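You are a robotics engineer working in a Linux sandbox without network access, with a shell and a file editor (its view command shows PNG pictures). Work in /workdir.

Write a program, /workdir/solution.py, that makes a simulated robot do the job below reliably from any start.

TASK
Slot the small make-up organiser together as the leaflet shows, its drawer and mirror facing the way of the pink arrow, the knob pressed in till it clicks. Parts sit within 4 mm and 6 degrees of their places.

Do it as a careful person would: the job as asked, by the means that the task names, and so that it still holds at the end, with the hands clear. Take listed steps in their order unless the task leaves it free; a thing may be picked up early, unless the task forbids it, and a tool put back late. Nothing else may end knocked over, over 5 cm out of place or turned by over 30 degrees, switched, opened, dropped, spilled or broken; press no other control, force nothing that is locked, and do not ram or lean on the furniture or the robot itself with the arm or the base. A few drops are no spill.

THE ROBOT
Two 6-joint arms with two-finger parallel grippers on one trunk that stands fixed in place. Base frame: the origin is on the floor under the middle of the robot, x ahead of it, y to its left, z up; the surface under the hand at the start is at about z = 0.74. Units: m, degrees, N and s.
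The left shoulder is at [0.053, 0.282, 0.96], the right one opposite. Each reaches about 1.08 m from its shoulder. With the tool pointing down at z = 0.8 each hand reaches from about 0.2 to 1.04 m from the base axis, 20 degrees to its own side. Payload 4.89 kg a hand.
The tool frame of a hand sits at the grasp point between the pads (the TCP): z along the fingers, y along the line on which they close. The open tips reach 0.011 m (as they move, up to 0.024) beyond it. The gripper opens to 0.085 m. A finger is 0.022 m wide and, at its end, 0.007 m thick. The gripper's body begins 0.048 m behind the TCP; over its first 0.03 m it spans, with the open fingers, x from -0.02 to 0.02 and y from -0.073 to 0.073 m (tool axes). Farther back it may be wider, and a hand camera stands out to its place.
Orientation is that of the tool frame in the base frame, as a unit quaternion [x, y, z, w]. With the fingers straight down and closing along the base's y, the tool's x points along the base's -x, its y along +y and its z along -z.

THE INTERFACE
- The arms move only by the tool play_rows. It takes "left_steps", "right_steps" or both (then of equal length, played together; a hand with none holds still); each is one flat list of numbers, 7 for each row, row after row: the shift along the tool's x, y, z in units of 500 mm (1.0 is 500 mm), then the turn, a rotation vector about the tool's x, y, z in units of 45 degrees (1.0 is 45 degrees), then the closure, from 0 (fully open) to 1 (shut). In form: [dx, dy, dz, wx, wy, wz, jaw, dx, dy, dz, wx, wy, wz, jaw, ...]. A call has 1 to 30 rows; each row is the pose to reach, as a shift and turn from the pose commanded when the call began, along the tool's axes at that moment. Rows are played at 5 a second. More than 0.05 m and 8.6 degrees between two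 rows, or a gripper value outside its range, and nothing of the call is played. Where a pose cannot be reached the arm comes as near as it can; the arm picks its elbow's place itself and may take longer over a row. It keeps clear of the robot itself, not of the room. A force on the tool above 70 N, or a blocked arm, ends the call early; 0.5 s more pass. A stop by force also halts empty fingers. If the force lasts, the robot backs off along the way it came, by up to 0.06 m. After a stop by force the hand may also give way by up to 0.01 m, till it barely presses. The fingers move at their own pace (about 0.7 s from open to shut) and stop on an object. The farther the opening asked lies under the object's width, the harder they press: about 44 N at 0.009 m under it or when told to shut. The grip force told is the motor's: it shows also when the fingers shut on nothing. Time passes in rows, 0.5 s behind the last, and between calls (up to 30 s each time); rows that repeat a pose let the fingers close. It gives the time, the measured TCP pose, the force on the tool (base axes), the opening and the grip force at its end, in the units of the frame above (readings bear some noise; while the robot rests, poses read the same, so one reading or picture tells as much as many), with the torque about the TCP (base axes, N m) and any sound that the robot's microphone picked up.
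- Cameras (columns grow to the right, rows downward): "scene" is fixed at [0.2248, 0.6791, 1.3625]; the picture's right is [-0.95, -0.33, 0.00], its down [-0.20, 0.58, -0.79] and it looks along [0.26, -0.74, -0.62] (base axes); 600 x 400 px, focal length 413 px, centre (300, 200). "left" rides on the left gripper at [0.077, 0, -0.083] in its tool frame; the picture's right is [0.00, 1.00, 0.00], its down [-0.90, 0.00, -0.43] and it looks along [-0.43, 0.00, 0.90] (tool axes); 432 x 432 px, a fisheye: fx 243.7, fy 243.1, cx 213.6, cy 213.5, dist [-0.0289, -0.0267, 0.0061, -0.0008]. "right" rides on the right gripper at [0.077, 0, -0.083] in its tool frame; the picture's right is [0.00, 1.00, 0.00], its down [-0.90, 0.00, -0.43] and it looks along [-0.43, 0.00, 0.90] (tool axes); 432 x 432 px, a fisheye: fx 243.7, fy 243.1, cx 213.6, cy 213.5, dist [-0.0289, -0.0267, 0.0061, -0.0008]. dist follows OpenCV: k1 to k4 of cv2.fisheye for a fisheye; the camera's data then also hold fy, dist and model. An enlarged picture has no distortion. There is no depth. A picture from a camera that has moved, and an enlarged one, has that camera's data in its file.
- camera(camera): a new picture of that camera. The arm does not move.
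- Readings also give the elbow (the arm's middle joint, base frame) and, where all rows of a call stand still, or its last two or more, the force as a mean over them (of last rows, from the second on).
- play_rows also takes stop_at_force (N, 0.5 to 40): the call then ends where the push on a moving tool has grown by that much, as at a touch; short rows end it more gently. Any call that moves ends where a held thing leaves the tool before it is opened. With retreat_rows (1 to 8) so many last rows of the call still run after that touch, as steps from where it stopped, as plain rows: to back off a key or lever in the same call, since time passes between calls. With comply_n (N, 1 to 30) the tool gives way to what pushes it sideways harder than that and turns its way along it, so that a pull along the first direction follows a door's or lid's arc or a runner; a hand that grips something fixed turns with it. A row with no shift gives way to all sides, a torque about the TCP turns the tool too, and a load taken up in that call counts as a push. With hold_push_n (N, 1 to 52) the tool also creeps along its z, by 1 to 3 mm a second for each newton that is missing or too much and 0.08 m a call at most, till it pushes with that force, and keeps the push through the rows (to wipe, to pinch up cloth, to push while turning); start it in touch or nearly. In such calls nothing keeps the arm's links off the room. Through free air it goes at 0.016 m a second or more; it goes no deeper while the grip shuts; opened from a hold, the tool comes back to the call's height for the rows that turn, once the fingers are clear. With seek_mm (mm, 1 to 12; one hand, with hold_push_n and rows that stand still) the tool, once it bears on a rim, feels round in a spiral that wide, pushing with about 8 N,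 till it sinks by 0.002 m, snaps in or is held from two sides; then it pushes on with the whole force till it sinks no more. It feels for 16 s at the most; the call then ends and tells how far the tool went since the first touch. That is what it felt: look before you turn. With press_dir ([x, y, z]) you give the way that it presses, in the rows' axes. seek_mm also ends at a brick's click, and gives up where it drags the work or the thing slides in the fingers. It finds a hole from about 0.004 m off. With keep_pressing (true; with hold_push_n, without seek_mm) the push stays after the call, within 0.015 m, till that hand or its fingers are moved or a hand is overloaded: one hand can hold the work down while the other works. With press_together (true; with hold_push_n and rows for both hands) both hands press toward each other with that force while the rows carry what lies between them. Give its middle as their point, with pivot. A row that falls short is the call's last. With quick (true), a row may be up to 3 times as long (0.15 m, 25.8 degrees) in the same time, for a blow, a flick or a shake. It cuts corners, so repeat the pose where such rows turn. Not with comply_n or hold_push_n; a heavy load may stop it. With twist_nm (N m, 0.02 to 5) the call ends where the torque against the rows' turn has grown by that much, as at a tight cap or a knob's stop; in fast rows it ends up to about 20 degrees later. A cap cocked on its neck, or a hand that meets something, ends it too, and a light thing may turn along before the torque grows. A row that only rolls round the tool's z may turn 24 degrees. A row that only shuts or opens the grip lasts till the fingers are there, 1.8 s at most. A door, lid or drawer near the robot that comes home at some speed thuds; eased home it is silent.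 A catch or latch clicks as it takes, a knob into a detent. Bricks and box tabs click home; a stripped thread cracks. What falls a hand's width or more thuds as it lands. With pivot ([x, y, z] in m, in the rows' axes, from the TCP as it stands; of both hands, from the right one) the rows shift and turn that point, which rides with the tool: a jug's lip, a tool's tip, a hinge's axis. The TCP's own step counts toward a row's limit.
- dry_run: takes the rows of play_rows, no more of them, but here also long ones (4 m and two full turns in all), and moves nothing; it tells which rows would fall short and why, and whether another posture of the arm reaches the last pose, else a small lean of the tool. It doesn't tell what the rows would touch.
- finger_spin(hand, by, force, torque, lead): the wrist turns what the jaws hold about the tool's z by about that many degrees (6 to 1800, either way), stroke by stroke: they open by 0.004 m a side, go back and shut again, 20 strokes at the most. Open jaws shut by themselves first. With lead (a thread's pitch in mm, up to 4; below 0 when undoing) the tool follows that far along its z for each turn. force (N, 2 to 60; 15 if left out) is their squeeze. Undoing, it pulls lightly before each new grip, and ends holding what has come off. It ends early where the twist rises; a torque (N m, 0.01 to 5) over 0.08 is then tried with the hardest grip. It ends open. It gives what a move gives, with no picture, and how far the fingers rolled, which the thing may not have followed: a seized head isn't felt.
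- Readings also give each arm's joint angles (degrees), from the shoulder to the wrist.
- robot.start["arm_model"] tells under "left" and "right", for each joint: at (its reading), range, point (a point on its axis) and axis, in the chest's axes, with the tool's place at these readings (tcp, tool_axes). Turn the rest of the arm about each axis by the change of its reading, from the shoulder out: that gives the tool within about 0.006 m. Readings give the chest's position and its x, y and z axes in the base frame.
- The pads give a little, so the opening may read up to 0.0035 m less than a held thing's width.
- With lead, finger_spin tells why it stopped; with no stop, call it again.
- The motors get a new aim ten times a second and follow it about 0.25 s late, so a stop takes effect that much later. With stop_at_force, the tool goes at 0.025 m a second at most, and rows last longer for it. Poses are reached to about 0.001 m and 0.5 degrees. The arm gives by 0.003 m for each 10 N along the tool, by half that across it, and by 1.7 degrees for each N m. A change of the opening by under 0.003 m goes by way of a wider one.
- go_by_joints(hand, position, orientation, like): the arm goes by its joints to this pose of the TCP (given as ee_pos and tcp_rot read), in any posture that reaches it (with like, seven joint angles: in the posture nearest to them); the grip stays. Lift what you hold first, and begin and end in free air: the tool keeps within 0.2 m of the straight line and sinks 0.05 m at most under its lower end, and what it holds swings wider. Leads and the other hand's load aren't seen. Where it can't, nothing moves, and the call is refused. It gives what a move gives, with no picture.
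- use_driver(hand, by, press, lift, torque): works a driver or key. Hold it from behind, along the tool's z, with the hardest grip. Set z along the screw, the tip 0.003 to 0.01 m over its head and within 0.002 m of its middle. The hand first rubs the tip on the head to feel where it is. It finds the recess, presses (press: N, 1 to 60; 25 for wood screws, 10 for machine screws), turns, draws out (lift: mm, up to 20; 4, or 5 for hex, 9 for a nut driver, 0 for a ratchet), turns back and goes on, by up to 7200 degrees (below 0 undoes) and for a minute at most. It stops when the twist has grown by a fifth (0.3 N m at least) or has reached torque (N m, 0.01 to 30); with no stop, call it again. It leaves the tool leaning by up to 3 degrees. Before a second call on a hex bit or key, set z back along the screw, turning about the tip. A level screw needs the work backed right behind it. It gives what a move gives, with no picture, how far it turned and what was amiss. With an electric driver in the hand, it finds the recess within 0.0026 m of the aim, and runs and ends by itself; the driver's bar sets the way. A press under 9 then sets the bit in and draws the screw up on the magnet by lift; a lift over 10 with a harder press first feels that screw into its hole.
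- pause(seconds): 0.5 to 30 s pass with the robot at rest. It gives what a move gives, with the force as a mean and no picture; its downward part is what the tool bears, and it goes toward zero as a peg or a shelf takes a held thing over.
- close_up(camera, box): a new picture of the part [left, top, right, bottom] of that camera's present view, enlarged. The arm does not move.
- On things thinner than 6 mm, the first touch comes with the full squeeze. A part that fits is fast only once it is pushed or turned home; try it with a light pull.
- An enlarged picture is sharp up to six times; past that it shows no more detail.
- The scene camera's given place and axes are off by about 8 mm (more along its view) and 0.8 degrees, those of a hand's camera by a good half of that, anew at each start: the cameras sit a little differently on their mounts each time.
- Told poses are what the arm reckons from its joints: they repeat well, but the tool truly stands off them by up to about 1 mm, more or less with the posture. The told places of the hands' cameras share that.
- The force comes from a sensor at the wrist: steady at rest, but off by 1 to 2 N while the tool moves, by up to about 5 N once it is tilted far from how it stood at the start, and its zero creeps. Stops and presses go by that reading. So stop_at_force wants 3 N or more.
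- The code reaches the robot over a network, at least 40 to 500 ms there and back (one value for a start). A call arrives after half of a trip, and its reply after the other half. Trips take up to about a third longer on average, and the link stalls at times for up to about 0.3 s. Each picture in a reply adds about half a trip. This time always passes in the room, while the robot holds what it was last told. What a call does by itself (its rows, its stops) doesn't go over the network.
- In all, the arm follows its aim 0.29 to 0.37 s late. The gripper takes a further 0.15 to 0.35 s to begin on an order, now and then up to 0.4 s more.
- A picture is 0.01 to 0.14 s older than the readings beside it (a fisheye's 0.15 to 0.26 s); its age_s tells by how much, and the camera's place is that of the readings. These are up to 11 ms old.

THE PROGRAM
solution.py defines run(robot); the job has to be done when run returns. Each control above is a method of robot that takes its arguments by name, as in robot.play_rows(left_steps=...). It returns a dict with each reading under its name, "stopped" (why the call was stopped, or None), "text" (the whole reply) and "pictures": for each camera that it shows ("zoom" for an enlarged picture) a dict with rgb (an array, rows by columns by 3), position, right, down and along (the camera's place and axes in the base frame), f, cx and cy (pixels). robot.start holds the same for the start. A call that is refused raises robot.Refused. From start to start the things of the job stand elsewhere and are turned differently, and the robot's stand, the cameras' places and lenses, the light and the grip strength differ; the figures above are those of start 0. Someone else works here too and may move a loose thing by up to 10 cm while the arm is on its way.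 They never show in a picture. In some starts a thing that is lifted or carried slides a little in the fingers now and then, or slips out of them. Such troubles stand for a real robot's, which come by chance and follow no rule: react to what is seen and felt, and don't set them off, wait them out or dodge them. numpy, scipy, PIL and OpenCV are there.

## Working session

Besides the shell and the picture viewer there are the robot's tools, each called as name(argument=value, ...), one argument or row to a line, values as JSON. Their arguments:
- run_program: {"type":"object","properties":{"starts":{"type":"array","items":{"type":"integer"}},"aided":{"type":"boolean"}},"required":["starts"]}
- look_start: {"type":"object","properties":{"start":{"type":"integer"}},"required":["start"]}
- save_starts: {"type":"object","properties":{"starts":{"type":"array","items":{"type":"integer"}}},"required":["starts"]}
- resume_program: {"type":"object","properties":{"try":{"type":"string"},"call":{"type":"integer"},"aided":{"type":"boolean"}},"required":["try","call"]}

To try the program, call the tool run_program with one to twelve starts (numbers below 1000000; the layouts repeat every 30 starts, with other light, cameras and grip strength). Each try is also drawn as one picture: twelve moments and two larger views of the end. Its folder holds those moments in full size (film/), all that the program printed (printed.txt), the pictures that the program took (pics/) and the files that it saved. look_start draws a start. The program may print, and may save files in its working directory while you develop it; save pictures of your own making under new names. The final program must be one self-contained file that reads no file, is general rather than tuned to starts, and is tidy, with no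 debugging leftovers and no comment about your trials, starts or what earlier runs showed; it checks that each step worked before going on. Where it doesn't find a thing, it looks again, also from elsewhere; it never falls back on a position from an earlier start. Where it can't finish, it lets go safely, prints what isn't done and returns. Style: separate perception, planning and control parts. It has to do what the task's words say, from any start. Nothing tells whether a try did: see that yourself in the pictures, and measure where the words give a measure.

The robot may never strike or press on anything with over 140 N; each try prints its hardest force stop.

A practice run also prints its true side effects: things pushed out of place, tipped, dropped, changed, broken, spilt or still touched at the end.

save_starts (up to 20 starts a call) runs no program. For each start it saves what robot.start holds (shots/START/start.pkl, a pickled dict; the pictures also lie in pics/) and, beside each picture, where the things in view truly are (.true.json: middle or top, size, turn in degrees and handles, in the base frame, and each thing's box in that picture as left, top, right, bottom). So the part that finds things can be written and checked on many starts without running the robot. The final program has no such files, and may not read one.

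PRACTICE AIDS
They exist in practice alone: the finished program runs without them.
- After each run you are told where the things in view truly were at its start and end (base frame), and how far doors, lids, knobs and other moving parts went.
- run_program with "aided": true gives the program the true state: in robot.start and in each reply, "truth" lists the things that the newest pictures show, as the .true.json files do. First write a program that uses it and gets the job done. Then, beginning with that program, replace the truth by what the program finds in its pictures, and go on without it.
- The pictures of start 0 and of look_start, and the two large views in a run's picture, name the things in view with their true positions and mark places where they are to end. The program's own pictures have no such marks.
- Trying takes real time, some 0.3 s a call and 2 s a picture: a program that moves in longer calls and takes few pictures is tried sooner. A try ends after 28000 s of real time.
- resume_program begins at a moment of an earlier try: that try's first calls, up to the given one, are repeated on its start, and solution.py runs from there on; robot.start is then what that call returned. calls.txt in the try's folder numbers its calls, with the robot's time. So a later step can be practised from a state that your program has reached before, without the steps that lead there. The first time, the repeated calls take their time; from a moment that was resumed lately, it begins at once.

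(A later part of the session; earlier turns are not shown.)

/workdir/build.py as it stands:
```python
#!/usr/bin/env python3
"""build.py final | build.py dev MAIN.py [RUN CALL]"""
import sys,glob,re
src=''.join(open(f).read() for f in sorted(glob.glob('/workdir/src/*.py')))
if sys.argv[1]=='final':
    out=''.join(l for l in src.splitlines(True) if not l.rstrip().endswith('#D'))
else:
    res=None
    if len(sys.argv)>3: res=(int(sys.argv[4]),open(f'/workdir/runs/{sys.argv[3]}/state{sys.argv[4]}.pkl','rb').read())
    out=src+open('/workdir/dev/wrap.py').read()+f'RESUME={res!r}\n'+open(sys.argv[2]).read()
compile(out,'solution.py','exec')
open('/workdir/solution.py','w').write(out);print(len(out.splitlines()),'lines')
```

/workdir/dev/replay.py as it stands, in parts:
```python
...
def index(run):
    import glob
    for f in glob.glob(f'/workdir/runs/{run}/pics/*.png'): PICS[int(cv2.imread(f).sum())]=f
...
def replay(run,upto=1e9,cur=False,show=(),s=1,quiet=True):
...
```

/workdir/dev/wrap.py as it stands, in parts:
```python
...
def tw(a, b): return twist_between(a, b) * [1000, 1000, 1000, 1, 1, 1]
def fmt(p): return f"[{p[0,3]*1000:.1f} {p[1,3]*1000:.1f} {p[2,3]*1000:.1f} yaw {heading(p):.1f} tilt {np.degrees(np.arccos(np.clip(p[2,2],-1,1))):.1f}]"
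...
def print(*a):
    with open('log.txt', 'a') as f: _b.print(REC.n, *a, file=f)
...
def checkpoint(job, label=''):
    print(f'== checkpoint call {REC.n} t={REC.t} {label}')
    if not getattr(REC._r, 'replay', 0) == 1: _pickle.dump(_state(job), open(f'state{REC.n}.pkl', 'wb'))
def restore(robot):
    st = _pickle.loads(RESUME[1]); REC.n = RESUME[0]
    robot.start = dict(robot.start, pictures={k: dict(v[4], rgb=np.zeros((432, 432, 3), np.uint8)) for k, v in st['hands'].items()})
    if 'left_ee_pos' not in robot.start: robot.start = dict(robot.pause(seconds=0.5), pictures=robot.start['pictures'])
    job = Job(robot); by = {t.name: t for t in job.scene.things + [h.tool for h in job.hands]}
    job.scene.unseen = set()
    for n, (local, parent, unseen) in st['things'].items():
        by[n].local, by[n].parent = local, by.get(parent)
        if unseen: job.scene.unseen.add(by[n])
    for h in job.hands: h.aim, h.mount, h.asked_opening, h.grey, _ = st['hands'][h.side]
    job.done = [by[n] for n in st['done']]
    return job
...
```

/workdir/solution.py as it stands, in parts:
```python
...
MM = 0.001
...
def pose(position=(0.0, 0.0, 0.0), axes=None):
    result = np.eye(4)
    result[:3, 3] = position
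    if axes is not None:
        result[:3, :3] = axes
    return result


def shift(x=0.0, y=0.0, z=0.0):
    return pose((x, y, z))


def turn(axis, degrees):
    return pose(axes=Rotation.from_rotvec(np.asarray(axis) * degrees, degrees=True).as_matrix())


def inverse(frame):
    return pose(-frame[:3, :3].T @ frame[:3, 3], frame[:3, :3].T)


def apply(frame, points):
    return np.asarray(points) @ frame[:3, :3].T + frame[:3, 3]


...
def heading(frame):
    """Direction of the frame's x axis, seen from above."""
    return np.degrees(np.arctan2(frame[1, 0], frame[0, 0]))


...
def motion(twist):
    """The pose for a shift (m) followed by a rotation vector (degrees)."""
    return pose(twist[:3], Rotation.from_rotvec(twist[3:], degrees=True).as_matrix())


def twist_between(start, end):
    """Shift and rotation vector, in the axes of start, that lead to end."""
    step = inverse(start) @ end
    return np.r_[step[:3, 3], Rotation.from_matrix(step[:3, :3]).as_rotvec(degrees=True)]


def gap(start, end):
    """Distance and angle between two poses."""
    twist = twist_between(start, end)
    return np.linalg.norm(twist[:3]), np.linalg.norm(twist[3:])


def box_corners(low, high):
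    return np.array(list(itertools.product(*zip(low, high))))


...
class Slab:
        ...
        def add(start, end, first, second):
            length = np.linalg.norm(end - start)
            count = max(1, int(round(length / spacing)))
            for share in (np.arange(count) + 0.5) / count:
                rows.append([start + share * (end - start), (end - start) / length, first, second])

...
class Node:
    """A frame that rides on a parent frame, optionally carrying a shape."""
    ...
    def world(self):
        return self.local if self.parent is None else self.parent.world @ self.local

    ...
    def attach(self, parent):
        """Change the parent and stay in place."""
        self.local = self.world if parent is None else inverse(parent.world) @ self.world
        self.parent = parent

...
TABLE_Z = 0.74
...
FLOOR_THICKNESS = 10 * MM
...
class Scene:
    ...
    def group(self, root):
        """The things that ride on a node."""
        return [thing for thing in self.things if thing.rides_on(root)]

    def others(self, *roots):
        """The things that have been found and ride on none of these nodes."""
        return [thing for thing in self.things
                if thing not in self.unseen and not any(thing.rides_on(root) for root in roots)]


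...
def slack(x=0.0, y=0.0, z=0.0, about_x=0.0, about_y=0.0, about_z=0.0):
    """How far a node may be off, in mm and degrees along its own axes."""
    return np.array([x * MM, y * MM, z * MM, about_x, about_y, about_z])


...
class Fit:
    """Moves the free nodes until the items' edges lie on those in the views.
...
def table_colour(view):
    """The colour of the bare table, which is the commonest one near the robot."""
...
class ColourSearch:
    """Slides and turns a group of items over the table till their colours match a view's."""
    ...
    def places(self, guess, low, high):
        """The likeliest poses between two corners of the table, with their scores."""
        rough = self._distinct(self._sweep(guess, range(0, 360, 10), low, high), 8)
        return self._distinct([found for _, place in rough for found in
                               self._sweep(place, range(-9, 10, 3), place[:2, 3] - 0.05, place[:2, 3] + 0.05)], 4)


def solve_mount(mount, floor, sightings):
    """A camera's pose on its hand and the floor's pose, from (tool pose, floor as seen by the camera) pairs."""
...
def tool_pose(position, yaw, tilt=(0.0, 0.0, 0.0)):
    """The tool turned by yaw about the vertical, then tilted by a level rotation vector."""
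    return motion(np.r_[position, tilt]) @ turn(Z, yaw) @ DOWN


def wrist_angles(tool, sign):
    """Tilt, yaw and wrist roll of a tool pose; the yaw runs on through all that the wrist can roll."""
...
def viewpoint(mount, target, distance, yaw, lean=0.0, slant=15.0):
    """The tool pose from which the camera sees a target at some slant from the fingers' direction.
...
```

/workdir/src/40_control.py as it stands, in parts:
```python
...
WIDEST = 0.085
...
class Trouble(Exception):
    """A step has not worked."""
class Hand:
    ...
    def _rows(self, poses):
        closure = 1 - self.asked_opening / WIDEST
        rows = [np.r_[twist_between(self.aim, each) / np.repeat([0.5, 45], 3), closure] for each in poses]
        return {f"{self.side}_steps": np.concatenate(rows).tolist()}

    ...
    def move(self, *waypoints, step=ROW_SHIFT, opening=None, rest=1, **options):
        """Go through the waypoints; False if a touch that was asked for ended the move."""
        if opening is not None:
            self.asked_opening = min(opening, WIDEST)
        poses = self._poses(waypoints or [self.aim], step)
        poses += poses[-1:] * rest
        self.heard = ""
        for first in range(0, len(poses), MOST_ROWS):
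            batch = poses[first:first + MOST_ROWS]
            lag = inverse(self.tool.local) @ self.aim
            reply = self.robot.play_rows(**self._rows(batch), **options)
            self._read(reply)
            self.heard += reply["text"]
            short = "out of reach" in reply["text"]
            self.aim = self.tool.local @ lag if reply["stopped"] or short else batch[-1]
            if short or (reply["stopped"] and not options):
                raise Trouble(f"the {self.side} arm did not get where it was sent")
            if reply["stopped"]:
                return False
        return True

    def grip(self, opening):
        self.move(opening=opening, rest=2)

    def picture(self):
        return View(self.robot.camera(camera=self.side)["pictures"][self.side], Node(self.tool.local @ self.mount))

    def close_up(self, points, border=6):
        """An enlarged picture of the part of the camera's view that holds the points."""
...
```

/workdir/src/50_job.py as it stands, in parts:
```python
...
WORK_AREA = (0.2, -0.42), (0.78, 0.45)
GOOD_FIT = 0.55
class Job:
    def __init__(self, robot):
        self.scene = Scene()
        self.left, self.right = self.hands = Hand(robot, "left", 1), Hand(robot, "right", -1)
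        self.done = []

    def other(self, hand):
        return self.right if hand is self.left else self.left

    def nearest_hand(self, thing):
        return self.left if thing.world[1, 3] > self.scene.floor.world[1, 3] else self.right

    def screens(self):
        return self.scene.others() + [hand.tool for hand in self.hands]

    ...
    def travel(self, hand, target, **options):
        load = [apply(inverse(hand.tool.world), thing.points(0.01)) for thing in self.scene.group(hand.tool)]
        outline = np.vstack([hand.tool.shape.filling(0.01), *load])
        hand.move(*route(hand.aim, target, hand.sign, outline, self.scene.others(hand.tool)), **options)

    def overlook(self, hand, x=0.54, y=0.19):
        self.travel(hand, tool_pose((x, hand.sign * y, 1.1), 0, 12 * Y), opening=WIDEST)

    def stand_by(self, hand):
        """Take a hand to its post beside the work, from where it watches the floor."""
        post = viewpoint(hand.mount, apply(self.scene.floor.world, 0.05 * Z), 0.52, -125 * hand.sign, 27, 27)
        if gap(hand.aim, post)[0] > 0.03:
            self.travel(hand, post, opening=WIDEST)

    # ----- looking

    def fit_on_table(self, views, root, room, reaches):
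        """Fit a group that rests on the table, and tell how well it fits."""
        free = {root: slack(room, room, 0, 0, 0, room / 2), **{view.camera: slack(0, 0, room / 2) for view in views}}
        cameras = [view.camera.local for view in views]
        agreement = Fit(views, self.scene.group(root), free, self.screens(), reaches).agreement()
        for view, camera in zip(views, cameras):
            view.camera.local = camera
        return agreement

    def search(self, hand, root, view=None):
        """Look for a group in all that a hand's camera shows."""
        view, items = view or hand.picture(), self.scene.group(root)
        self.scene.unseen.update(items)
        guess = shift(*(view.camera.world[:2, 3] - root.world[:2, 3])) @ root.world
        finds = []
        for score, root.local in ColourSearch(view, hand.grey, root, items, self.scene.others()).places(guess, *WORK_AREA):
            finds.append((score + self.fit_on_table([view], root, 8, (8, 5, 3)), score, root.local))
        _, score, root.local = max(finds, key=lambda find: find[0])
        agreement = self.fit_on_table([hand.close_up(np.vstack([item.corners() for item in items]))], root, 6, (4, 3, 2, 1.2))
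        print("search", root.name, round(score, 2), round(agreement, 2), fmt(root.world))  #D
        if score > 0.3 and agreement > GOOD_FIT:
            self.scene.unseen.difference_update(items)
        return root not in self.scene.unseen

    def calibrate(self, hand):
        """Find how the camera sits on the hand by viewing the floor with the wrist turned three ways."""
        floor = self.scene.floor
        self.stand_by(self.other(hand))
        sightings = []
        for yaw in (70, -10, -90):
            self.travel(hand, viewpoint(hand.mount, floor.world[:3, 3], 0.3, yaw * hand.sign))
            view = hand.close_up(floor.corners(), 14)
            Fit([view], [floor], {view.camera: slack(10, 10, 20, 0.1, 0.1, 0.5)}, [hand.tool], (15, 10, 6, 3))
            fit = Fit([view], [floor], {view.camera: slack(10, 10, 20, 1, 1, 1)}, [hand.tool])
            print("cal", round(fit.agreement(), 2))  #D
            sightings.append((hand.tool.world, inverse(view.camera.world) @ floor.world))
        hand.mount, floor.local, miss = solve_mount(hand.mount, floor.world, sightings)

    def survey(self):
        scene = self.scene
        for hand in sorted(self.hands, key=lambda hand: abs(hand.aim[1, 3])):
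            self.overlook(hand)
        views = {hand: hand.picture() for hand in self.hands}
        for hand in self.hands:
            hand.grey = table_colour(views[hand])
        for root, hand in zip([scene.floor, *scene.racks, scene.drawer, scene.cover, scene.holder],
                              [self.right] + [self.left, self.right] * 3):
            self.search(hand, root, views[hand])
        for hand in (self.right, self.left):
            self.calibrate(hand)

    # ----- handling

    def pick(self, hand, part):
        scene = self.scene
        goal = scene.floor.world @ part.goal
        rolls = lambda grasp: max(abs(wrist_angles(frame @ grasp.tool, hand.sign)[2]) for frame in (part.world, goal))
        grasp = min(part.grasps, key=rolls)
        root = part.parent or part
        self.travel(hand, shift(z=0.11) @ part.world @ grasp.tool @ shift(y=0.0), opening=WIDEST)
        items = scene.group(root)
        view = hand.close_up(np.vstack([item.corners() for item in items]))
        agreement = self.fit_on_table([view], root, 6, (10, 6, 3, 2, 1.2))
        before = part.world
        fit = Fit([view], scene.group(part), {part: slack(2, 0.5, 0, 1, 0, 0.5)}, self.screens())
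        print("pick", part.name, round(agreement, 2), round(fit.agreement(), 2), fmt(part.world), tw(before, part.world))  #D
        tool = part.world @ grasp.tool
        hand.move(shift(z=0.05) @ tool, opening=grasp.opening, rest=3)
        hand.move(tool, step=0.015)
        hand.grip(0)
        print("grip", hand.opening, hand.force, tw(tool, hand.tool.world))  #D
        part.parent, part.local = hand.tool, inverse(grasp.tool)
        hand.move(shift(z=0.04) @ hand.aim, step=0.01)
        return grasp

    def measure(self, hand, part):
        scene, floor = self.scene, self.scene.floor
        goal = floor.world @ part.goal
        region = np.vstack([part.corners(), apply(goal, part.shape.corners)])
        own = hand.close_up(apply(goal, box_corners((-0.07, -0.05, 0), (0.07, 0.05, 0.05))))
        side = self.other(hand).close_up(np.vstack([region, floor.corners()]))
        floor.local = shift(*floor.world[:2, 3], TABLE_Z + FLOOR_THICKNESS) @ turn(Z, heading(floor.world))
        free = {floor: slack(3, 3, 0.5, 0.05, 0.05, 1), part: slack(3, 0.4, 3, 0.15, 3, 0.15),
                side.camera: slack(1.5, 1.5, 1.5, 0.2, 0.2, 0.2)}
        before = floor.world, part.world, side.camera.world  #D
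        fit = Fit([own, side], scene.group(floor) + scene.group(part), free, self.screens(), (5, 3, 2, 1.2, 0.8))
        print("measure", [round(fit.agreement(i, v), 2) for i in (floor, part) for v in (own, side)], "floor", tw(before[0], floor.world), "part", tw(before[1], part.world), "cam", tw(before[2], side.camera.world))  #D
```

run_program(
  starts=[0,13],
)

```text
start 0: the program ran to its end; ended at 101 s after 73 calls; force stops 0; side effects: og post0 is still touched; picture: runs/010_start0/film.png
truly, at the start (base frame, m): white organiser floor middle [0.4, -0.022, 0.745], turned -94.0 degrees; low white side middle [0.446, 0.217, 0.789], turned -94.0 degrees; low white side middle [0.486, 0.214, 0.789], turned -94.0 degrees; tall white wall middle [0.526, 0.211, 0.82], turned -94.0 degrees; tall white wall middle [0.566, 0.208, 0.82], turned -94.0 degrees; pink pocket front middle [0.448, -0.229, 0.778], turned -91.0 degrees; lilac divider middle [0.524, -0.23, 0.789], turned -91.0 degrees; pink pocket front middle [0.486, -0.229, 0.778], turned -91.0 degrees; lilac divider middle [0.562, -0.23, 0.789], turned -91.0 degrees; long pink back middle [0.55, -0.011, 0.794], turned -79.0 degrees; small organiser drawer middle [0.31, -0.211, 0.762], turned -96.0 degrees; lilac drawer cover middle [0.291, 0.236, 0.752], turned -158.0 degrees; cat-ear mirror middle [0.41, -0.228, 0.779], turned -91.0 degrees; gold drawer knob middle [0.263, 0.011, 0.751], turned -94.0 degrees; leaflet middle [0.75, 0.048, 0.873], turned -99.0 degrees; wide panel rack middle [0.506, 0.213, 0.754], turned -94.0 degrees
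truly, at the end (base frame, m): white organiser floor middle [0.399, -0.023, 0.745], turned -94.0 degrees; low white side middle [0.442, 0.218, 0.789], turned -94.0 degrees; low white side middle [0.482, 0.215, 0.789], turned -94.0 degrees; tall white wall middle [0.397, -0.066, 0.83], turned -4.0 degrees; tall white wall middle [0.561, 0.208, 0.82], turned -94.0 degrees; pink pocket front middle [0.448, -0.229, 0.778], turned -91.0 degrees; lilac divider middle [0.524, -0.23, 0.789], turned -91.0 degrees; pink pocket front middle [0.486, -0.229, 0.778], turned -91.0 degrees; lilac divider middle [0.562, -0.23, 0.789], turned -91.0 degrees; long pink back middle [0.55, -0.011, 0.794], turned -79.0 degrees; small organiser drawer middle [0.31, -0.211, 0.762], turned -96.0 degrees; lilac drawer cover middle [0.291, 0.236, 0.752], turned -158.0 degrees; cat-ear mirror middle [0.41, -0.228, 0.779], turned -91.0 degrees; gold drawer knob middle [0.263, 0.011, 0.751], turned -94.0 degrees; knob holder middle [0.276, -0.075, 0.746], turned -90.0 degrees; long panel rack middle [0.55, -0.011, 0.752], turned -79.0 degrees

start 13: the program ran to its end; ended at 97 s after 73 calls; force stops 0; side effects: og post0 is still touched; picture: runs/010_start13/film.png
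truly, at the start (base frame, m): white organiser floor middle [0.488, 0.034, 0.745], turned -90.0 degrees; low white side middle [0.507, 0.291, 0.789], turned -85.0 degrees; low white side middle [0.547, 0.294, 0.789], turned -85.0 degrees; tall white wall middle [0.587, 0.298, 0.82], turned -85.0 degrees; tall white wall middle [0.626, 0.301, 0.82], turned -85.0 degrees; pink pocket front middle [0.599, -0.165, 0.778], turned -96.0 degrees; lilac divider middle [0.675, -0.172, 0.789], turned -96.0 degrees; pink pocket front middle [0.637, -0.169, 0.778], turned -96.0 degrees; lilac divider middle [0.713, -0.176, 0.789], turned -96.0 degrees; long pink back middle [0.667, 0.075, 0.794], turned -71.0 degrees; small organiser drawer middle [0.425, -0.169, 0.762], turned -106.0 degrees; lilac drawer cover middle [0.397, 0.264, 0.752], turned -12.0 degrees; cat-ear mirror middle [0.561, -0.161, 0.779], turned -96.0 degrees; gold drawer knob middle [0.352, 0.1, 0.751], turned 144.0 degrees; narrow panel rack middle [0.637, -0.169, 0.754], turned -96.0 degrees; wide panel rack middle [0.567, 0.296, 0.754], turned -85.0 degrees
truly, at the end (base frame, m): white organiser floor middle [0.487, 0.035, 0.745], turned -90.0 degrees; low white side middle [0.507, 0.291, 0.789], turned -85.0 degrees; low white side middle [0.547, 0.294, 0.789], turned -85.0 degrees; tall white wall middle [0.487, -0.008, 0.829], turned 0.0 degrees; tall white wall middle [0.626, 0.301, 0.82], turned -85.0 degrees; pink pocket front middle [0.599, -0.165, 0.778], turned -96.0 degrees; lilac divider middle [0.675, -0.172, 0.789], turned -96.0 degrees; pink pocket front middle [0.637, -0.169, 0.778], turned -96.0 degrees; lilac divider middle [0.713, -0.176, 0.789], turned -96.0 degrees; long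 pink back middle [0.667, 0.075, 0.794], turned -71.0 degrees; small organiser drawer middle [0.425, -0.169, 0.762], turned -106.0 degrees; lilac drawer cover middle [0.397, 0.264, 0.752], turned -12.0 degrees; cat-ear mirror middle [0.561, -0.161, 0.779], turned -96.0 degrees; gold drawer knob middle [0.352, 0.1, 0.751], turned 144.0 degrees; knob holder middle [0.376, -0.025, 0.746], turned -90.0 degrees; long panel rack middle [0.667, 0.075, 0.752], turned -71.0 degrees
```

```bash
cd /workdir && cat runs/010_start0/log.txt runs/010_start13/log.txt | cut -c1-200
```

```text
5 search floor 0.91 0.9 [396.0 -21.0 750.0 yaw -94.1 tilt 0.0]
6 search wide rack 0.56 0.81 [500.2 212.7 740.0 yaw -94.5 tilt 0.0]
7 search narrow rack 0.72 0.93 [483.4 -228.5 740.0 yaw -90.9 tilt 0.0]
8 search long rack 0.82 0.85 [544.0 -15.9 740.0 yaw -78.7 tilt 0.0]
9 search drawer 0.55 0.72 [314.1 -210.7 740.0 yaw -95.6 tilt 0.0]
10 search cover 0.8 0.4 [276.8 237.5 740.0 yaw -159.1 tilt 0.0]
11 search knob holder 0.86 0.94 [270.5 -73.1 740.0 yaw -0.1 tilt 0.0]
14 cal 0.89
16 cal 0.88
18 cal 0.9
18 mount [-1.91  1.77  1.79 -0.15  0.15  0.01  1.    4.19  0.    0.13] 1.49
22 cal 0.89
24 cal 0.85
26 cal 0.9
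26 mount [-1.13  5.52 16.16  0.03  0.2  -0.01 -0.09 -0.41  0.   -0.08] 1.35
26 == checkpoint call 26 t=48.9 survey
28 pick first tall wall 0.49 0.73 [520.8 212.0 754.0 yaw -94.4 tilt 0.0] [-0.   -0.14  0.   -0.01 -0.    0.06]
31 grip 0.0048 [ 0.1 -0.2 -0.1] [-0.45  0.51  0.11  0.15 -0.01 -0.09]
35 measure [0.81, 0.91, 0.76, 0.95] floor [-0.11 -0.29 -0.11  0.01  0.02 -0.07] part [-0.32  0.38  1.03  0.08  0.03 -0.01] cam [ 0.33  0.8  -0.34 -0.02 -0.01  0.02]
36 == checkpoint call 36 t=66.4 hover
38 measure [0.84, 0.93, 0.76, 0.94] floor [-0.07 -0.03 -0.12  0.    0.01  0.01] part [-0.19  0.03 -0.18  0.04  0.06 -0.  ] cam [ 0.48  0.69 -0.44 -0.04 -0.02  0.02]
40 dy 0 above [-0.33  0.08  9.81  0.22  0.21 -0.06] in [-0.12 -0.    4.61  0.22  0.21 -0.06] [ 0.  -0.1 -0.7]
43 measure [0.81, 0.92, 0.8, 0.93] floor [ 0.07  0.14 -0.14  0.01  0.01 -0.03] part [ 0.03 -0.03  0.04 -0.01  0.02  0.03] cam [ 0.4   0.58 -1.06 -0.05 -0.01  0.01]
45 dy 0.3 above [-0.09 -0.15  9.38  0.21  0.24  0.  ] in [-0.31  0.03  4.18  0.21  0.24  0.  ] [-0.4  0.3  0.1]
48 measure [0.82, 0.94, 0.79, 0.94] floor [-0.12 -0.04 -0.15  0.01  0.01 -0.  ] part [-0.03 -0.01 -0.11 -0.01 -0.02  0.01] cam [ 0.38  0.57 -0.82 -0.05 -0.02  0.02]
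50 dy -0.3 above [ 0.11 -0.07  9.98  0.2   0.22  0.02] in [ 0.11 -0.07  4.68  0.2   0.22  0.02] [-0.1 -0.4  0.7]
53 measure [0.83, 0.93, 0.8, 0.95] floor [ 0.13  0.1  -0.11  0.    0.01  0.  ] part [-0.   -0.05  0.08 -0.02  0.02  0.01] cam [ 0.29  0.56 -1.19 -0.05 -0.01  0.01]
55 dy 0.6 above [-0.35  0.78  9.72  0.19  0.24  0.03] in [-0.54  0.67  4.72  0.19  0.24  0.03] [-0.5  0.2 -0.1]
58 measure [0.82, 0.94, 0.79, 0.94] floor [-0.35 -0.15  0.03  0.    0.01 -0.05] part [ 0.02 -0.04  0.05 -0.02  0.01  0.01] cam [ 0.36  0.63 -1.01 -0.06 -0.01  0.02]
60 dy -0.6 above [-0.64 -1.05  9.63  0.16  0.25  0.09] in [-0.51 -1.44  8.53  0.16  0.25  0.09] [-1.   1.3  7.6]
63 measure [0.83, 0.94, 0.8, 0.95] floor [ 0.13  0.1  -0.18  0.    0.01  0.  ] part [ 0.06  0.05  0.12  0.01 -0.05 -0.01] cam [ 0.37  0.47 -0.93 -0.04 -0.01  0.01]
65 dy 1 above [-0.41  0.95 10.05  0.18  0.2   0.08] in [-0.61  0.94  4.95  0.18  0.2   0.08] [0.6 0.  0.3]
68 measure [0.81, 0.91, 0.82, 0.94] floor [-0.49 -0.09  0.    0.    0.01 -0.06] part [-0.04 -0.03 -0.11  0.    0.03 -0.  ] cam [ 0.34  0.6  -1.05 -0.05 -0.01  0.02]
70 dy -1 above [-0.64 -0.69  9.96  0.17  0.23  0.13] in [ 0.23 -1.73  4.68 -0.16 -0.01  0.13] [0.3 0.6 0. ]
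73 measure [0.82, 0.93, 0.81, 0.96] floor [ 1.57 -0.09 -0.09  0.01  0.01 -0.01] part [-0.04  0.05  0.08  0.01  0.02  0.01] cam [ 0.4   0.53 -1.   -0.04 -0.01  0.02]
73 == end call 73 t=100.2 real 174 cpu 8
5 search floor 0.9 0.84 [485.7 36.4 750.0 yaw -90.7 tilt 0.0]
6 search wide rack 0.53 0.84 [565.3 299.7 740.0 yaw -84.7 tilt 0.0]
7 search narrow rack 0.75 0.91 [633.8 -167.4 740.0 yaw -96.1 tilt 0.0]
8 search long rack 0.72 0.9 [666.9 79.8 740.0 yaw 109.3 tilt 0.0]
9 search drawer 0.67 0.85 [426.9 -167.2 740.0 yaw -106.7 tilt 0.0]
10 search cover 0.84 0.85 [394.9 267.1 740.0 yaw -11.6 tilt 0.0]
11 search knob holder 0.88 0.89 [373.0 -21.9 740.0 yaw -0.2 tilt 0.0]
14 cal 0.9
16 cal 0.85
18 cal 0.89
18 mount [ 0.    2.85 -8.26 -0.06 -0.33  0.01  2.33  1.75  0.   -0.09] 1.41
22 cal 0.9
24 cal 0.87
26 cal 0.87
26 mount [-3.25  0.1   5.08 -0.06 -0.03  0.02  0.04  0.02  0.    0.62] 2.01
26 == checkpoint call 26 t=47.9 survey
28 pick first tall wall 0.91 0.92 [586.8 297.6 754.0 yaw -84.6 tilt 0.2] [-0.08  0.26  0.    0.2   0.    0.09]
31 grip 0.0049 [0.3 0.3 0.4] [-0.16 -0.13 -0.59 -0.04 -0.09  0.1 ]
35 measure [0.83, 0.89, 0.86, 0.92] floor [ 0.21  0.1  -0.16 -0.01 -0.01 -0.09] part [-0.54 -0.18  0.39  0.11  0.02  0.08] cam [-1.12 -0.01 -0.31  0.03  0.27 -0.42]
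36 == checkpoint call 36 t=65.0 hover
38 measure [0.82, 0.87, 0.8, 0.91] floor [ 0.1  -0.12 -0.12 -0.01 -0.01  0.02] part [ 0.01 -0.01  0.06  0.01  0.02  0.01] cam [-0.98 -0.01  0.04  0.04  0.26 -0.43]
40 dy 0 above [ 0.01  0.06 10.    0.23 -0.08  0.08] in [ 0.31 -0.23  4.9   0.23 -0.08  0.08] [0.  0.  0.7]
43 measure [0.84, 0.88, 0.88, 0.9] floor [-0.03 -0.02 -0.13 -0.01 -0.    0.02] part [-0.08 -0.   -0.16  0.    0.02  0.01] cam [-1.    0.    0.09  0.04  0.27 -0.44]
45 dy 0.3 above [-0.27  0.83  9.96  0.23 -0.06  0.08] in [-0.47  0.47  5.26  0.12 -0.06  0.08] [ 0.1 -0.8  0.5]
48 measure [0.83, 0.88, 0.82, 0.92] floor [-0.43 -0.04 -0.08 -0.01 -0.01 -0.  ] part [ 0.   -0.08 -0.07 -0.03  0.01 -0.01] cam [-1.07 -0.05 -0.33  0.01  0.28 -0.42]
50 dy -0.3 above [ 0.08  0.22  9.94  0.2  -0.05  0.07] in [-0.32  0.12  4.84  0.2  -0.05  0.07] [ 0.  -0.1 -0.4]
53 measure [0.79, 0.89, 0.81, 0.92] floor [ 0.08  0.   -0.14 -0.01 -0.    0.02] part [ 0.06 -0.07  0.14 -0.05 -0.02  0.01] cam [-1.2   0.   -0.25  0.02  0.29 -0.44]
55 dy 0.6 above [-0.28  0.12 10.43  0.15 -0.07  0.06] in [ 0.12  0.62  5.03  0.15 -0.07  0.06] [ 0.  -0.2  0.4]
58 measure [0.79, 0.88, 0.83, 0.9] floor [-0.46  0.15  0.   -0.   -0.    0.08] part [-0.08 -0.04 -0.12 -0.01  0.01  0.01] cam [-1.04  0.07 -0.24  0.04  0.26 -0.45]
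60 dy -0.6 above [-0.07 -0.37 10.27  0.14 -0.05 -0.01] in [ 0.03 -0.17  5.27  0.14 -0.05 -0.01] [ 0.  -0.8  0.5]
63 measure [0.82, 0.88, 0.88, 0.9] floor [-0.19 -0.32  0.03 -0.   -0.    0.01] part [ 0.08  0.02  0.08 -0.01 -0.02 -0.03] cam [-1.03  0.33 -0.57  0.02  0.29 -0.44]
65 dy 1 above [-0.18  1.45 10.32  0.13 -0.07 -0.05] in [-0.28  1.42  8.42  0.24 -0.07 -0.05] [-0.7  0.5  7.1]
68 measure [0.84, 0.89, 0.86, 0.89] floor [ 0.19  0.22 -0.12 -0.   -0.   -0.01] part [ 0.05  0.07  0.14  0.03 -0.03 -0.03] cam [-1.15  0.06 -0.58  0.01  0.3  -0.43]
70 dy -1 above [ 0.46 -0.49 10.41  0.16 -0.1  -0.06] in [-0.08 -0.43  5.37  0.28 -0.21 -0.06] [-0.2  0.1  0.1]
73 measure [0.83, 0.87, 0.81, 0.91] floor [ 0.16 -0.16 -0.01 -0.01 -0.    0.02] part [-0.07  0.1  -0.02  0.05  0.03 -0.02] cam [-1.05  0.22 -0.32  0.03  0.27 -0.42]
73 == end call 73 t=97.2 real 171 cpu 8
```

```bash
cd /workdir
python3 - <<'EOF'
s=open('src/40_control.py').read()
s=s.replace('''            self.aim = self.tool.local @ lag if reply["stopped"] or short else batch[-1]
''','''            if reply["stopped"] or short:
                self.aim = self.tool.local @ lag
            elif options or gap(self.aim, batch[-1])[0] < 2 * MM:
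                self.aim = batch[-1]
            else:
                self.aim = batch[-1] @ motion(0.5 * twist_between(batch[-1], self.tool.local))
''').replace('''if short or (reply["stopped"] and not options):''','''if short or (reply["stopped"] and "as was asked" not in reply["stopped"]):''')
open('src/40_control.py','w').write(s)
s=open('src/50_job.py').read()
a=s.index('    # ----- looking')
s=s[:a]+'''    # ----- looking

    def corners(self, root):
        return np.vstack([thing.corners() for thing in self.scene.group(root)])

    def fit_on_table(self, view, root, room, reaches):
        """Slide and turn a group over the table till it fits a view, and tell how well it does."""
        stand, camera = Node(pose(root.world[:3, 3])), view.camera.local
        root.attach(stand)
        free = {stand: slack(room, room, 0, 0, 0, room / 2), view.camera: slack(0, 0, 4 * (not self.calibrated))}
        agreement = Fit([view], self.scene.group(root), free, self.screens(), reaches).agreement()
        root.attach(None)
        view.camera.local = camera
        return agreement

    def search(self, hand, root):
        """Look for a group in all that a hand's camera shows."""
        view, items = hand.picture(), self.scene.group(root)
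        hand.grey = table_colour(view) if hand.grey is None else hand.grey
        self.scene.unseen.update(items)
        guess = shift(*(view.camera.world[:2, 3] - root.world[:2, 3])) @ root.world
        finds = []
        for score, root.local in ColourSearch(view, hand.grey, root, items, self.scene.others()).places(guess, *WORK_AREA):
            finds.append((score + self.fit_on_table(view, root, 8, (8, 5, 3)), score, root.local))
        _, score, root.local = max(finds, key=lambda find: find[0])
        agreement = self.fit_on_table(hand.close_up(self.corners(root)), root, 6, (4, 3, 2, 1.2))
        print("search", root.name, round(score, 2), round(agreement, 2), fmt(root.world))  #D
        if score > 0.3 and agreement > GOOD_FIT:
            self.scene.unseen.difference_update(items)
        return root not in self.scene.unseen

    def find(self, root, first):
        """Search for a group from one place after another."""
        middle = self.scene.floor.world[:2, 3] if self.calibrated else np.array([0.46, 0.0])
        for ahead, aside in ((0.09, 0.2), (0.0, 0.16), (0.18, 0.25)):
            for hand in (first, self.other(first)):
                self.overlook(hand, middle + (ahead, hand.sign * aside))
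                if self.search(hand, root):
                    return
        raise Trouble(f"the {root.name} is nowhere to be seen")

    def track(self, hand, root):
        """Look again at a group on the table; False if it is no longer where it was."""
        before = root.local
        view = hand.close_up(self.corners(root))
        agreement = self.fit_on_table(view, root, 4, (4, 3, 2, 1.2))
        print("track", root.name, round(agreement, 2), tw(before, root.local)[[0, 1, 5]])  #D
        if agreement < GOOD_FIT:
            root.local = before
            self.find(root, hand)
            return None
        return view

    def calibrate(self, hand):
        """Find how the camera sits on the hand by viewing the floor with the wrist turned three ways."""
        floor = self.scene.floor
        self.stand_by(self.other(hand))
        sightings = []
        for yaw in (70, -10, -90):
            self.travel(hand, viewpoint(hand.mount, floor.world[:3, 3], 0.3, yaw * hand.sign))
            view = hand.close_up(floor.corners(), 14)
            Fit([view], [floor], {view.camera: slack(10, 10, 20, 0.1, 0.1, 0.5)}, [hand.tool], (15, 10, 6, 3))
            fit = Fit([view], [floor], {view.camera: slack(10, 10, 20, 1, 1, 1)}, [hand.tool])
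            if fit.agreement() < GOOD_FIT:
                return False
            sightings.append((hand.tool.world, inverse(view.camera.world) @ floor.world))
        mount, place, miss = solve_mount(hand.mount, floor.world, sightings)
        if miss < 8:
            hand.mount, floor.local = mount, place
        return miss < 8

    def survey(self):
        scene = self.scene
        for hand in sorted(self.hands, key=lambda hand: hand.sign * hand.aim[1, 3]):
            self.overlook(hand, (0.55, hand.sign * 0.2))
        self.find(scene.floor, self.right)
        for hand in (self.right, self.left):
            if not self.calibrate(hand):
                self.find(scene.floor, hand)
                if not self.calibrate(hand):
                    raise Trouble("the cameras could not be calibrated")
        self.calibrated = True
        wide, narrow, long = scene.racks
        for hand, roots in ((self.left, (wide, scene.cover)), (self.right, (narrow, long, scene.drawer, scene.holder))):
            for root in roots:
                self.find(root, hand)

    def spot_knob(self, hand):
        """Put the knob where a hand's camera shows a lone speck of gold."""
        scene, knob, view = self.scene, self.scene.knob, hand.picture()
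        scene.unseen.add(knob)
        known = np.vstack([thing.corners() for thing in scene.others()])[:, :2]
        search = ColourSearch(view, hand.grey, knob, [knob], [t for t in scene.others() if t.colour in ("wood", "gold")])
        guess = pose((*view.camera.world[:2, 3], TABLE_Z + 14 * MM))
        score, knob.local = search.places(guess, known.min(0) - 0.03, known.max(0))[0]
        print("spot", round(score, 2), fmt(knob.local))  #D
        return score

    def knob_views(self, hand):
        knob = self.scene.knob
        views = []
        for yaw in (50, -50):
            self.travel(hand, viewpoint(hand.mount, knob.world[:3, 3], 0.33, yaw - 90 * hand.sign, 0, 30), opening=WIDEST)
            views.append(hand.close_up(knob.corners(), 25))
        return views

    # ----- handling

    def pick(self, hand, part):
        scene = self.scene
        goal = scene.floor.world @ part.goal
        root = part.parent or part
        for _ in range(3):
            rolls = lambda grasp: max(abs(wrist_angles(frame @ grasp.tool, hand.sign)[2]) for frame in (part.world, goal))
            grasp = min(part.grasps, key=rolls)
            self.travel(hand, shift(z=0.11) @ part.world @ grasp.tool, opening=WIDEST)
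            view = self.track(hand, root)
            if view:
                break
        if root is not part:
            before = part.world  #D
            fit = Fit([view], [part], {part: slack(2, 0.5, 0, 1, 0, 0.5)}, self.screens())
            print("in rack", round(fit.agreement(), 2), tw(before, part.world))  #D
        tool = part.world @ grasp.tool
        hand.move(shift(z=0.045) @ tool, opening=grasp.opening, rest=3)
        if not hand.move(tool, step=0.005, stop_at_force=6):
            raise Trouble("the fingers met something")
        hand.grip(0)
        print("grip", hand.opening, hand.force, tw(tool, hand.tool.world))  #D
        if abs(hand.opening - grasp.width) > 3 * MM:
            raise Trouble("the fingers missed")
        part.parent, part.local = hand.tool, inverse(grasp.tool)
        hand.move(shift(z=0.04) @ hand.aim, step=0.01, rest=0)
        return grasp

    def measure(self, hand, part, room):
        scene, floor = self.scene, self.scene.floor
        goal = floor.world @ part.goal
        region = np.vstack([part.corners(), apply(goal, part.shape.corners)])
        own = hand.close_up(np.vstack([apply(goal, box_corners((-0.07, -0.05, 0), (0.07, 0.05, 0))), part.corners()[::2]]))
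        side = self.other(hand).close_up(np.vstack([region, floor.corners()]))
        floor.local = shift(*floor.world[:2, 3], TABLE_Z + FLOOR_THICKNESS) @ turn(Z, heading(floor.world))
        free = {floor: slack(3, 3, 0.5, 0.05, 0.05, 1), part: room, side.camera: slack(1.5, 1.5, 1.5, 0.2, 0.2, 0.2)}
        before = floor.world, part.local  #D
        items = list(dict.fromkeys(scene.group(floor) + scene.group(part)))
        fit = Fit([own, side], items, free, self.screens(), (4, 3, 2, 1.2, 0.8))
        print("measure", [round(fit.agreement(i, v), 2) for i in (floor, part) for v in (own, side)], "floor", tw(before[0], floor.world)[[0, 1, 2, 5]], "part", tw(before[1], part.local))  #D

    def insert(self, hand, part, grasp):
        floor = self.scene.floor
        room = slack(3, 0.4, 3, 0.15, 3, 0.15) if part is not self.scene.cover else slack(3, 2, 3, 1, 3, 3)
        tool = lambda height: shift(z=height) @ floor.world @ part.goal @ inverse(part.local)
        error = lambda: twist_between(floor.world @ part.goal, part.world)
        self.travel(hand, tool(part.entry + 0.012))
        for attempt in range(4):
            self.measure(hand, part, room)
            hand.move(tool(part.entry + 0.003), step=0.005)
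            above = error()  #D
            touched = not hand.move(tool(-0.003), step=0.003, stop_at_force=5)
            print("down", above * [1e3, 1e3, 1e3, 1, 1, 1], "->", error() * [1e3, 1e3, 1e3, 1, 1, 1], touched, hand.force)  #D
            if error()[2] < 2 * MM:
                break
            hand.move(tool(part.entry + 0.012), step=0.01)
        else:
            raise Trouble("it does not go in")
        hand.grip(grasp.opening - 6 * MM)
        part.parent, part.local = floor, part.goal
        hand.move(shift(z=0.09) @ hand.aim, step=0.02)
        self.measure(hand, part, slack(1, 1, 2, 1, 1, 0.5))
'''
s=s.replace('''    def overlook(self, hand, x=0.54, y=0.19):
        self.travel(hand, tool_pose((x, hand.sign * y, 1.1), 0, 12 * Y), opening=WIDEST)
''','''    def overlook(self, hand, spot):
        target = tool_pose((*spot, 1.1), 0, 12 * Y)
        if gap(hand.aim, target)[0] > 0.01:
            self.travel(hand, target, opening=WIDEST)
''').replace("        self.done = []\n","        self.calibrated = False\n        self.done = []\n")
open('src/50_job.py','w').write(s)
s=open('dev/wrap.py').read()
s=s.replace("job.scene.unseen = set()","job.scene.unseen = set(); job.calibrated = True")
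open('dev/wrap.py','w').write(s)
EOF
cat > dev/e2.py <<'EOF'
def main(robot, job):
    job.survey(); sc=job.scene
    job.spot_knob(job.left);job.spot_knob(job.right);checkpoint(job,'survey')
    h=job.right
    for p,yaw,t in (((.24,-.21,.78),90,0),((.2,-.21,.78),90,0),((.5,0,.9),0,0)):
        r=robot.dry_run(**h._rows([tool_pose((p[0],p[1],1.0),yaw,t*Y),tool_pose(p,yaw,t*Y)]));print(r)
    h=job.nearest_hand(sc.knob);job.stand_by(job.other(h))
    try:
        for k,v in enumerate(job.knob_views(h)): _pickle.dump((v.lens,v.camera.world,h.grey,sc.knob.world),open(f'knob{k}.pkl','wb'))
    except Trouble as e: print(e)
    for part in sc.parts:
        if part is sc.knob: continue
        h=job.nearest_hand(part);print('---',part.name,h.side)
        job.stand_by(job.other(h))
        job.insert(h,part,job.pick(h,part));job.done.append(part);checkpoint(job,part.name)
    job.stand_by(h)
EOF
python3 build.py dev dev/e2.py
```

```text
1213 lines
```

run_program(
  starts=[9,15,13,22],
)

```text
start 9: the program ran to its end; ended at 376 s after 187 calls; force stops 0; side effects: none; picture: runs/011_start9/film.png
truly, at the start (base frame, m): white organiser floor middle [0.413, -0.011, 0.745], turned -86.0 degrees; low white side middle [0.507, 0.233, 0.789], turned -97.0 degrees; low white side middle [0.547, 0.229, 0.789], turned -97.0 degrees; tall white wall middle [0.586, 0.224, 0.82], turned -97.0 degrees; tall white wall middle [0.626, 0.219, 0.82], turned -97.0 degrees; pink pocket front middle [0.439, -0.209, 0.778], turned -94.0 degrees; lilac divider middle [0.515, -0.214, 0.789], turned -94.0 degrees; pink pocket front middle [0.477, -0.212, 0.778], turned -94.0 degrees; lilac divider middle [0.553, -0.217, 0.789], turned -94.0 degrees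; long pink back middle [0.571, -0.012, 0.794], turned -85.0 degrees; small organiser drawer middle [0.284, -0.225, 0.762], turned -83.0 degrees; lilac drawer cover middle [0.367, 0.197, 0.752], turned 87.0 degrees; cat-ear mirror middle [0.402, -0.206, 0.779], turned -94.0 degrees; gold drawer knob middle [0.322, -0.005, 0.752], turned -170.0 degrees; wide panel rack middle [0.567, 0.226, 0.754], turned -97.0 degrees; leaflet middle [0.768, -0.023, 0.873], turned -90.0 degrees
truly, at the end (base frame, m): white organiser floor middle [0.413, -0.011, 0.745], turned -86.0 degrees; low white side middle [0.42, -0.119, 0.785], turned 4.0 degrees; low white side middle [0.407, 0.096, 0.785], turned 4.0 degrees; tall white wall middle [0.416, -0.054, 0.816], turned 4.0 degrees; tall white wall middle [0.411, 0.031, 0.816], turned 4.0 degrees; pink pocket front middle [0.364, -0.09, 0.774], turned -86.0 degrees; lilac divider middle [0.418, -0.086, 0.785], turned -86.0 degrees; pink pocket front middle [0.355, 0.06, 0.774], turned -86.0 degrees; lilac divider middle [0.409, 0.064, 0.785], turned -86.0 degrees; long pink back middle [0.47, -0.007, 0.798], turned 93.0 degrees; small organiser drawer middle [0.284, -0.225, 0.762], turned -83.0 degrees; lilac drawer cover middle [0.367, 0.197, 0.752], turned 87.0 degrees; cat-ear mirror middle [0.402, -0.206, 0.779], turned -94.0 degrees; gold drawer knob middle [0.322, -0.005, 0.752], turned -170.0 degrees; knob holder middle [0.276, -0.075, 0.746], turned -90.0 degrees; narrow panel rack middle [0.478, -0.212, 0.754], turned -94.0 degrees

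start 15: the program ran to its end; ended at 376 s after 210 calls; force stops 0; side effects: none; picture: runs/011_start15/film.png
truly, at the start (base frame, m): white organiser floor middle [0.399, 0.039, 0.745], turned -90.0 degrees; low white side middle [0.463, 0.263, 0.789], turned -78.0 degrees; low white side middle [0.502, 0.272, 0.789], turned -78.0 degrees; tall white wall middle [0.541, 0.28, 0.82], turned -78.0 degrees; tall white wall middle [0.58, 0.288, 0.82], turned -78.0 degrees; pink pocket front middle [0.461, -0.163, 0.778], turned -88.0 degrees; lilac divider middle [0.537, -0.161, 0.789], turned -88.0 degrees; pink pocket front middle [0.499, -0.162, 0.778], turned -88.0 degrees; lilac divider middle [0.575, -0.16, 0.789], turned -88.0 degrees; long pink back middle [0.568, 0.03, 0.794], turned -114.0 degrees; small organiser drawer middle [0.321, -0.154, 0.762], turned -101.0 degrees; lilac drawer cover middle [0.284, 0.277, 0.752], turned 132.0 degrees; cat-ear mirror middle [0.423, -0.164, 0.779], turned -88.0 degrees; gold drawer knob middle [0.505, 0.076, 0.751], turned -155.0 degrees; wide panel rack middle [0.522, 0.276, 0.754], turned -78.0 degrees; long panel rack middle [0.568, 0.03, 0.752], turned -114.0 degrees
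truly, at the end (base frame, m): white organiser floor middle [0.399, 0.038, 0.745], turned -90.0 degrees; low white side middle [0.4, -0.07, 0.785], turned 1.0 degrees; low white side middle [0.399, 0.146, 0.785], turned 0.0 degrees; tall white wall middle [0.399, -0.004, 0.816], turned 0.0 degrees; tall white wall middle [0.399, 0.081, 0.816], turned 0.0 degrees; pink pocket front middle [0.346, -0.037, 0.774], turned -90.0 degrees; lilac divider middle [0.4, -0.037, 0.785], turned -90.0 degrees; pink pocket front middle [0.345, 0.113, 0.774], turned -90.0 degrees; lilac divider middle [0.399, 0.113, 0.785], turned -90.0 degrees; long pink back middle [0.456, 0.038, 0.798], turned -90.0 degrees; small organiser drawer middle [0.393, 0.039, 0.772], turned -90.0 degrees; lilac drawer cover middle [0.284, 0.277, 0.752], turned 132.0 degrees; cat-ear mirror middle [0.422, -0.165, 0.779], turned -88.0 degrees; gold drawer knob middle [0.505, 0.076, 0.751], turned -155.0 degrees; wide panel rack middle [0.521, 0.276, 0.754], turned -78.0 degrees; pink face cloth middle [0.388, 0.5, 0.758], its own corners [[0.36, 0.473, 0.743], [0.3, 0.59, 0.743], [0.363, 0.57, 0.786], [0.485, 0.5, 0.743]], 39% lying open

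start 13: the program ran to its end; ended at 168 s after 112 calls; force stops 0; side effects: og side0 is still touched; og post0 is still touched; picture: runs/011_start13/film.png
truly, at the start (base frame, m): white organiser floor middle [0.488, 0.034, 0.745], turned -90.0 degrees; low white side middle [0.507, 0.291, 0.789], turned -85.0 degrees; low white side middle [0.547, 0.294, 0.789], turned -85.0 degrees; tall white wall middle [0.587, 0.298, 0.82], turned -85.0 degrees; tall white wall middle [0.626, 0.301, 0.82], turned -85.0 degrees; pink pocket front middle [0.599, -0.165, 0.778], turned -96.0 degrees; lilac divider middle [0.675, -0.172, 0.789], turned -96.0 degrees; pink pocket front middle [0.637, -0.169, 0.778], turned -96.0 degrees; lilac divider middle [0.713, -0.176, 0.789], turned -96.0 degrees; long pink back middle [0.667, 0.075, 0.794], turned -71.0 degrees; small organiser drawer middle [0.425, -0.169, 0.762], turned -106.0 degrees; lilac drawer cover middle [0.397, 0.264, 0.752], turned -12.0 degrees; cat-ear mirror middle [0.561, -0.161, 0.779], turned -96.0 degrees; gold drawer knob middle [0.352, 0.1, 0.751], turned 144.0 degrees; narrow panel rack middle [0.637, -0.169, 0.754], turned -96.0 degrees; wide panel rack middle [0.567, 0.296, 0.754], turned -85.0 degrees
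truly, at the end (base frame, m): white organiser floor middle [0.472, -0.011, 0.745], turned -90.0 degrees; low white side middle [0.49, -0.071, 0.794], turned 1.0 degrees; low white side middle [0.546, 0.294, 0.789], turned -85.0 degrees; tall white wall middle [0.472, -0.052, 0.817], turned 0.0 degrees; tall white wall middle [0.472, 0.032, 0.816], turned 0.0 degrees; pink pocket front middle [0.599, -0.165, 0.778], turned -96.0 degrees; lilac divider middle [0.675, -0.172, 0.789], turned -96.0 degrees; pink pocket front middle [0.637, -0.169, 0.778], turned -96.0 degrees; lilac divider middle [0.713, -0.176, 0.789], turned -96.0 degrees; long pink back middle [0.667, 0.075, 0.794], turned -71.0 degrees; small organiser drawer middle [0.425, -0.176, 0.762], turned -103.0 degrees; lilac drawer cover middle [0.397, 0.264, 0.752], turned -12.0 degrees; cat-ear mirror middle [0.561, -0.161, 0.779], turned -96.0 degrees; gold drawer knob middle [0.352, 0.1, 0.751], turned 144.0 degrees; knob holder middle [0.376, -0.025, 0.746], turned -90.0 degrees; narrow panel rack middle [0.637, -0.169, 0.754], turned -96.0 degrees

start 22: the program ran to its end; ended at 356 s after 195 calls; force stops 0; side effects: og drawer is still touched; picture: runs/011_start22/film.png
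truly, at the start (base frame, m): white organiser floor middle [0.454, 0.055, 0.745], turned -93.0 degrees; low white side middle [0.456, 0.279, 0.789], turned -91.0 degrees; low white side middle [0.496, 0.279, 0.789], turned -91.0 degrees; tall white wall middle [0.536, 0.279, 0.82], turned -91.0 degrees; tall white wall middle [0.576, 0.278, 0.82], turned -91.0 degrees; pink pocket front middle [0.486, -0.168, 0.778], turned -84.0 degrees; lilac divider middle [0.562, -0.161, 0.789], turned -84.0 degrees; pink pocket front middle [0.524, -0.165, 0.778], turned -84.0 degrees; lilac divider middle [0.6, -0.157, 0.789], turned -84.0 degrees; long pink back middle [0.614, 0.041, 0.794], turned -88.0 degrees; small organiser drawer middle [0.347, -0.181, 0.762], turned -95.0 degrees; lilac drawer cover middle [0.349, 0.338, 0.752], turned -168.0 degrees; cat-ear mirror middle [0.448, -0.172, 0.779], turned -84.0 degrees; gold drawer knob middle [0.559, 0.042, 0.751], turned 103.0 degrees; narrow panel rack middle [0.524, -0.165, 0.754], turned -84.0 degrees; wide panel rack middle [0.516, 0.279, 0.754], turned -91.0 degrees
truly, at the end (base frame, m): white organiser floor middle [0.454, 0.055, 0.745], turned -93.0 degrees; low white side middle [0.449, -0.052, 0.785], turned -2.0 degrees; low white side middle [0.459, 0.163, 0.785], turned -3.0 degrees; tall white wall middle [0.452, 0.013, 0.816], turned -3.0 degrees; tall white wall middle [0.456, 0.098, 0.816], turned -3.0 degrees; pink pocket front middle [0.396, -0.017, 0.774], turned -93.0 degrees; lilac divider middle [0.451, -0.02, 0.785], turned -93.0 degrees; pink pocket front middle [0.404, 0.133, 0.774], turned -93.0 degrees; lilac divider middle [0.458, 0.13, 0.785], turned -93.0 degrees; long pink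 back middle [0.511, 0.053, 0.798], turned 87.0 degrees; small organiser drawer middle [0.319, -0.12, 0.762], turned -75.0 degrees; lilac drawer cover middle [0.349, 0.338, 0.752], turned -168.0 degrees; cat-ear mirror middle [0.448, -0.173, 0.779], turned -84.0 degrees; gold drawer knob middle [0.559, 0.042, 0.751], turned 103.0 degrees; knob holder middle [0.326, -0.025, 0.746], turned -90.0 degrees; narrow panel rack middle [0.524, -0.165, 0.754], turned -84.0 degrees
```

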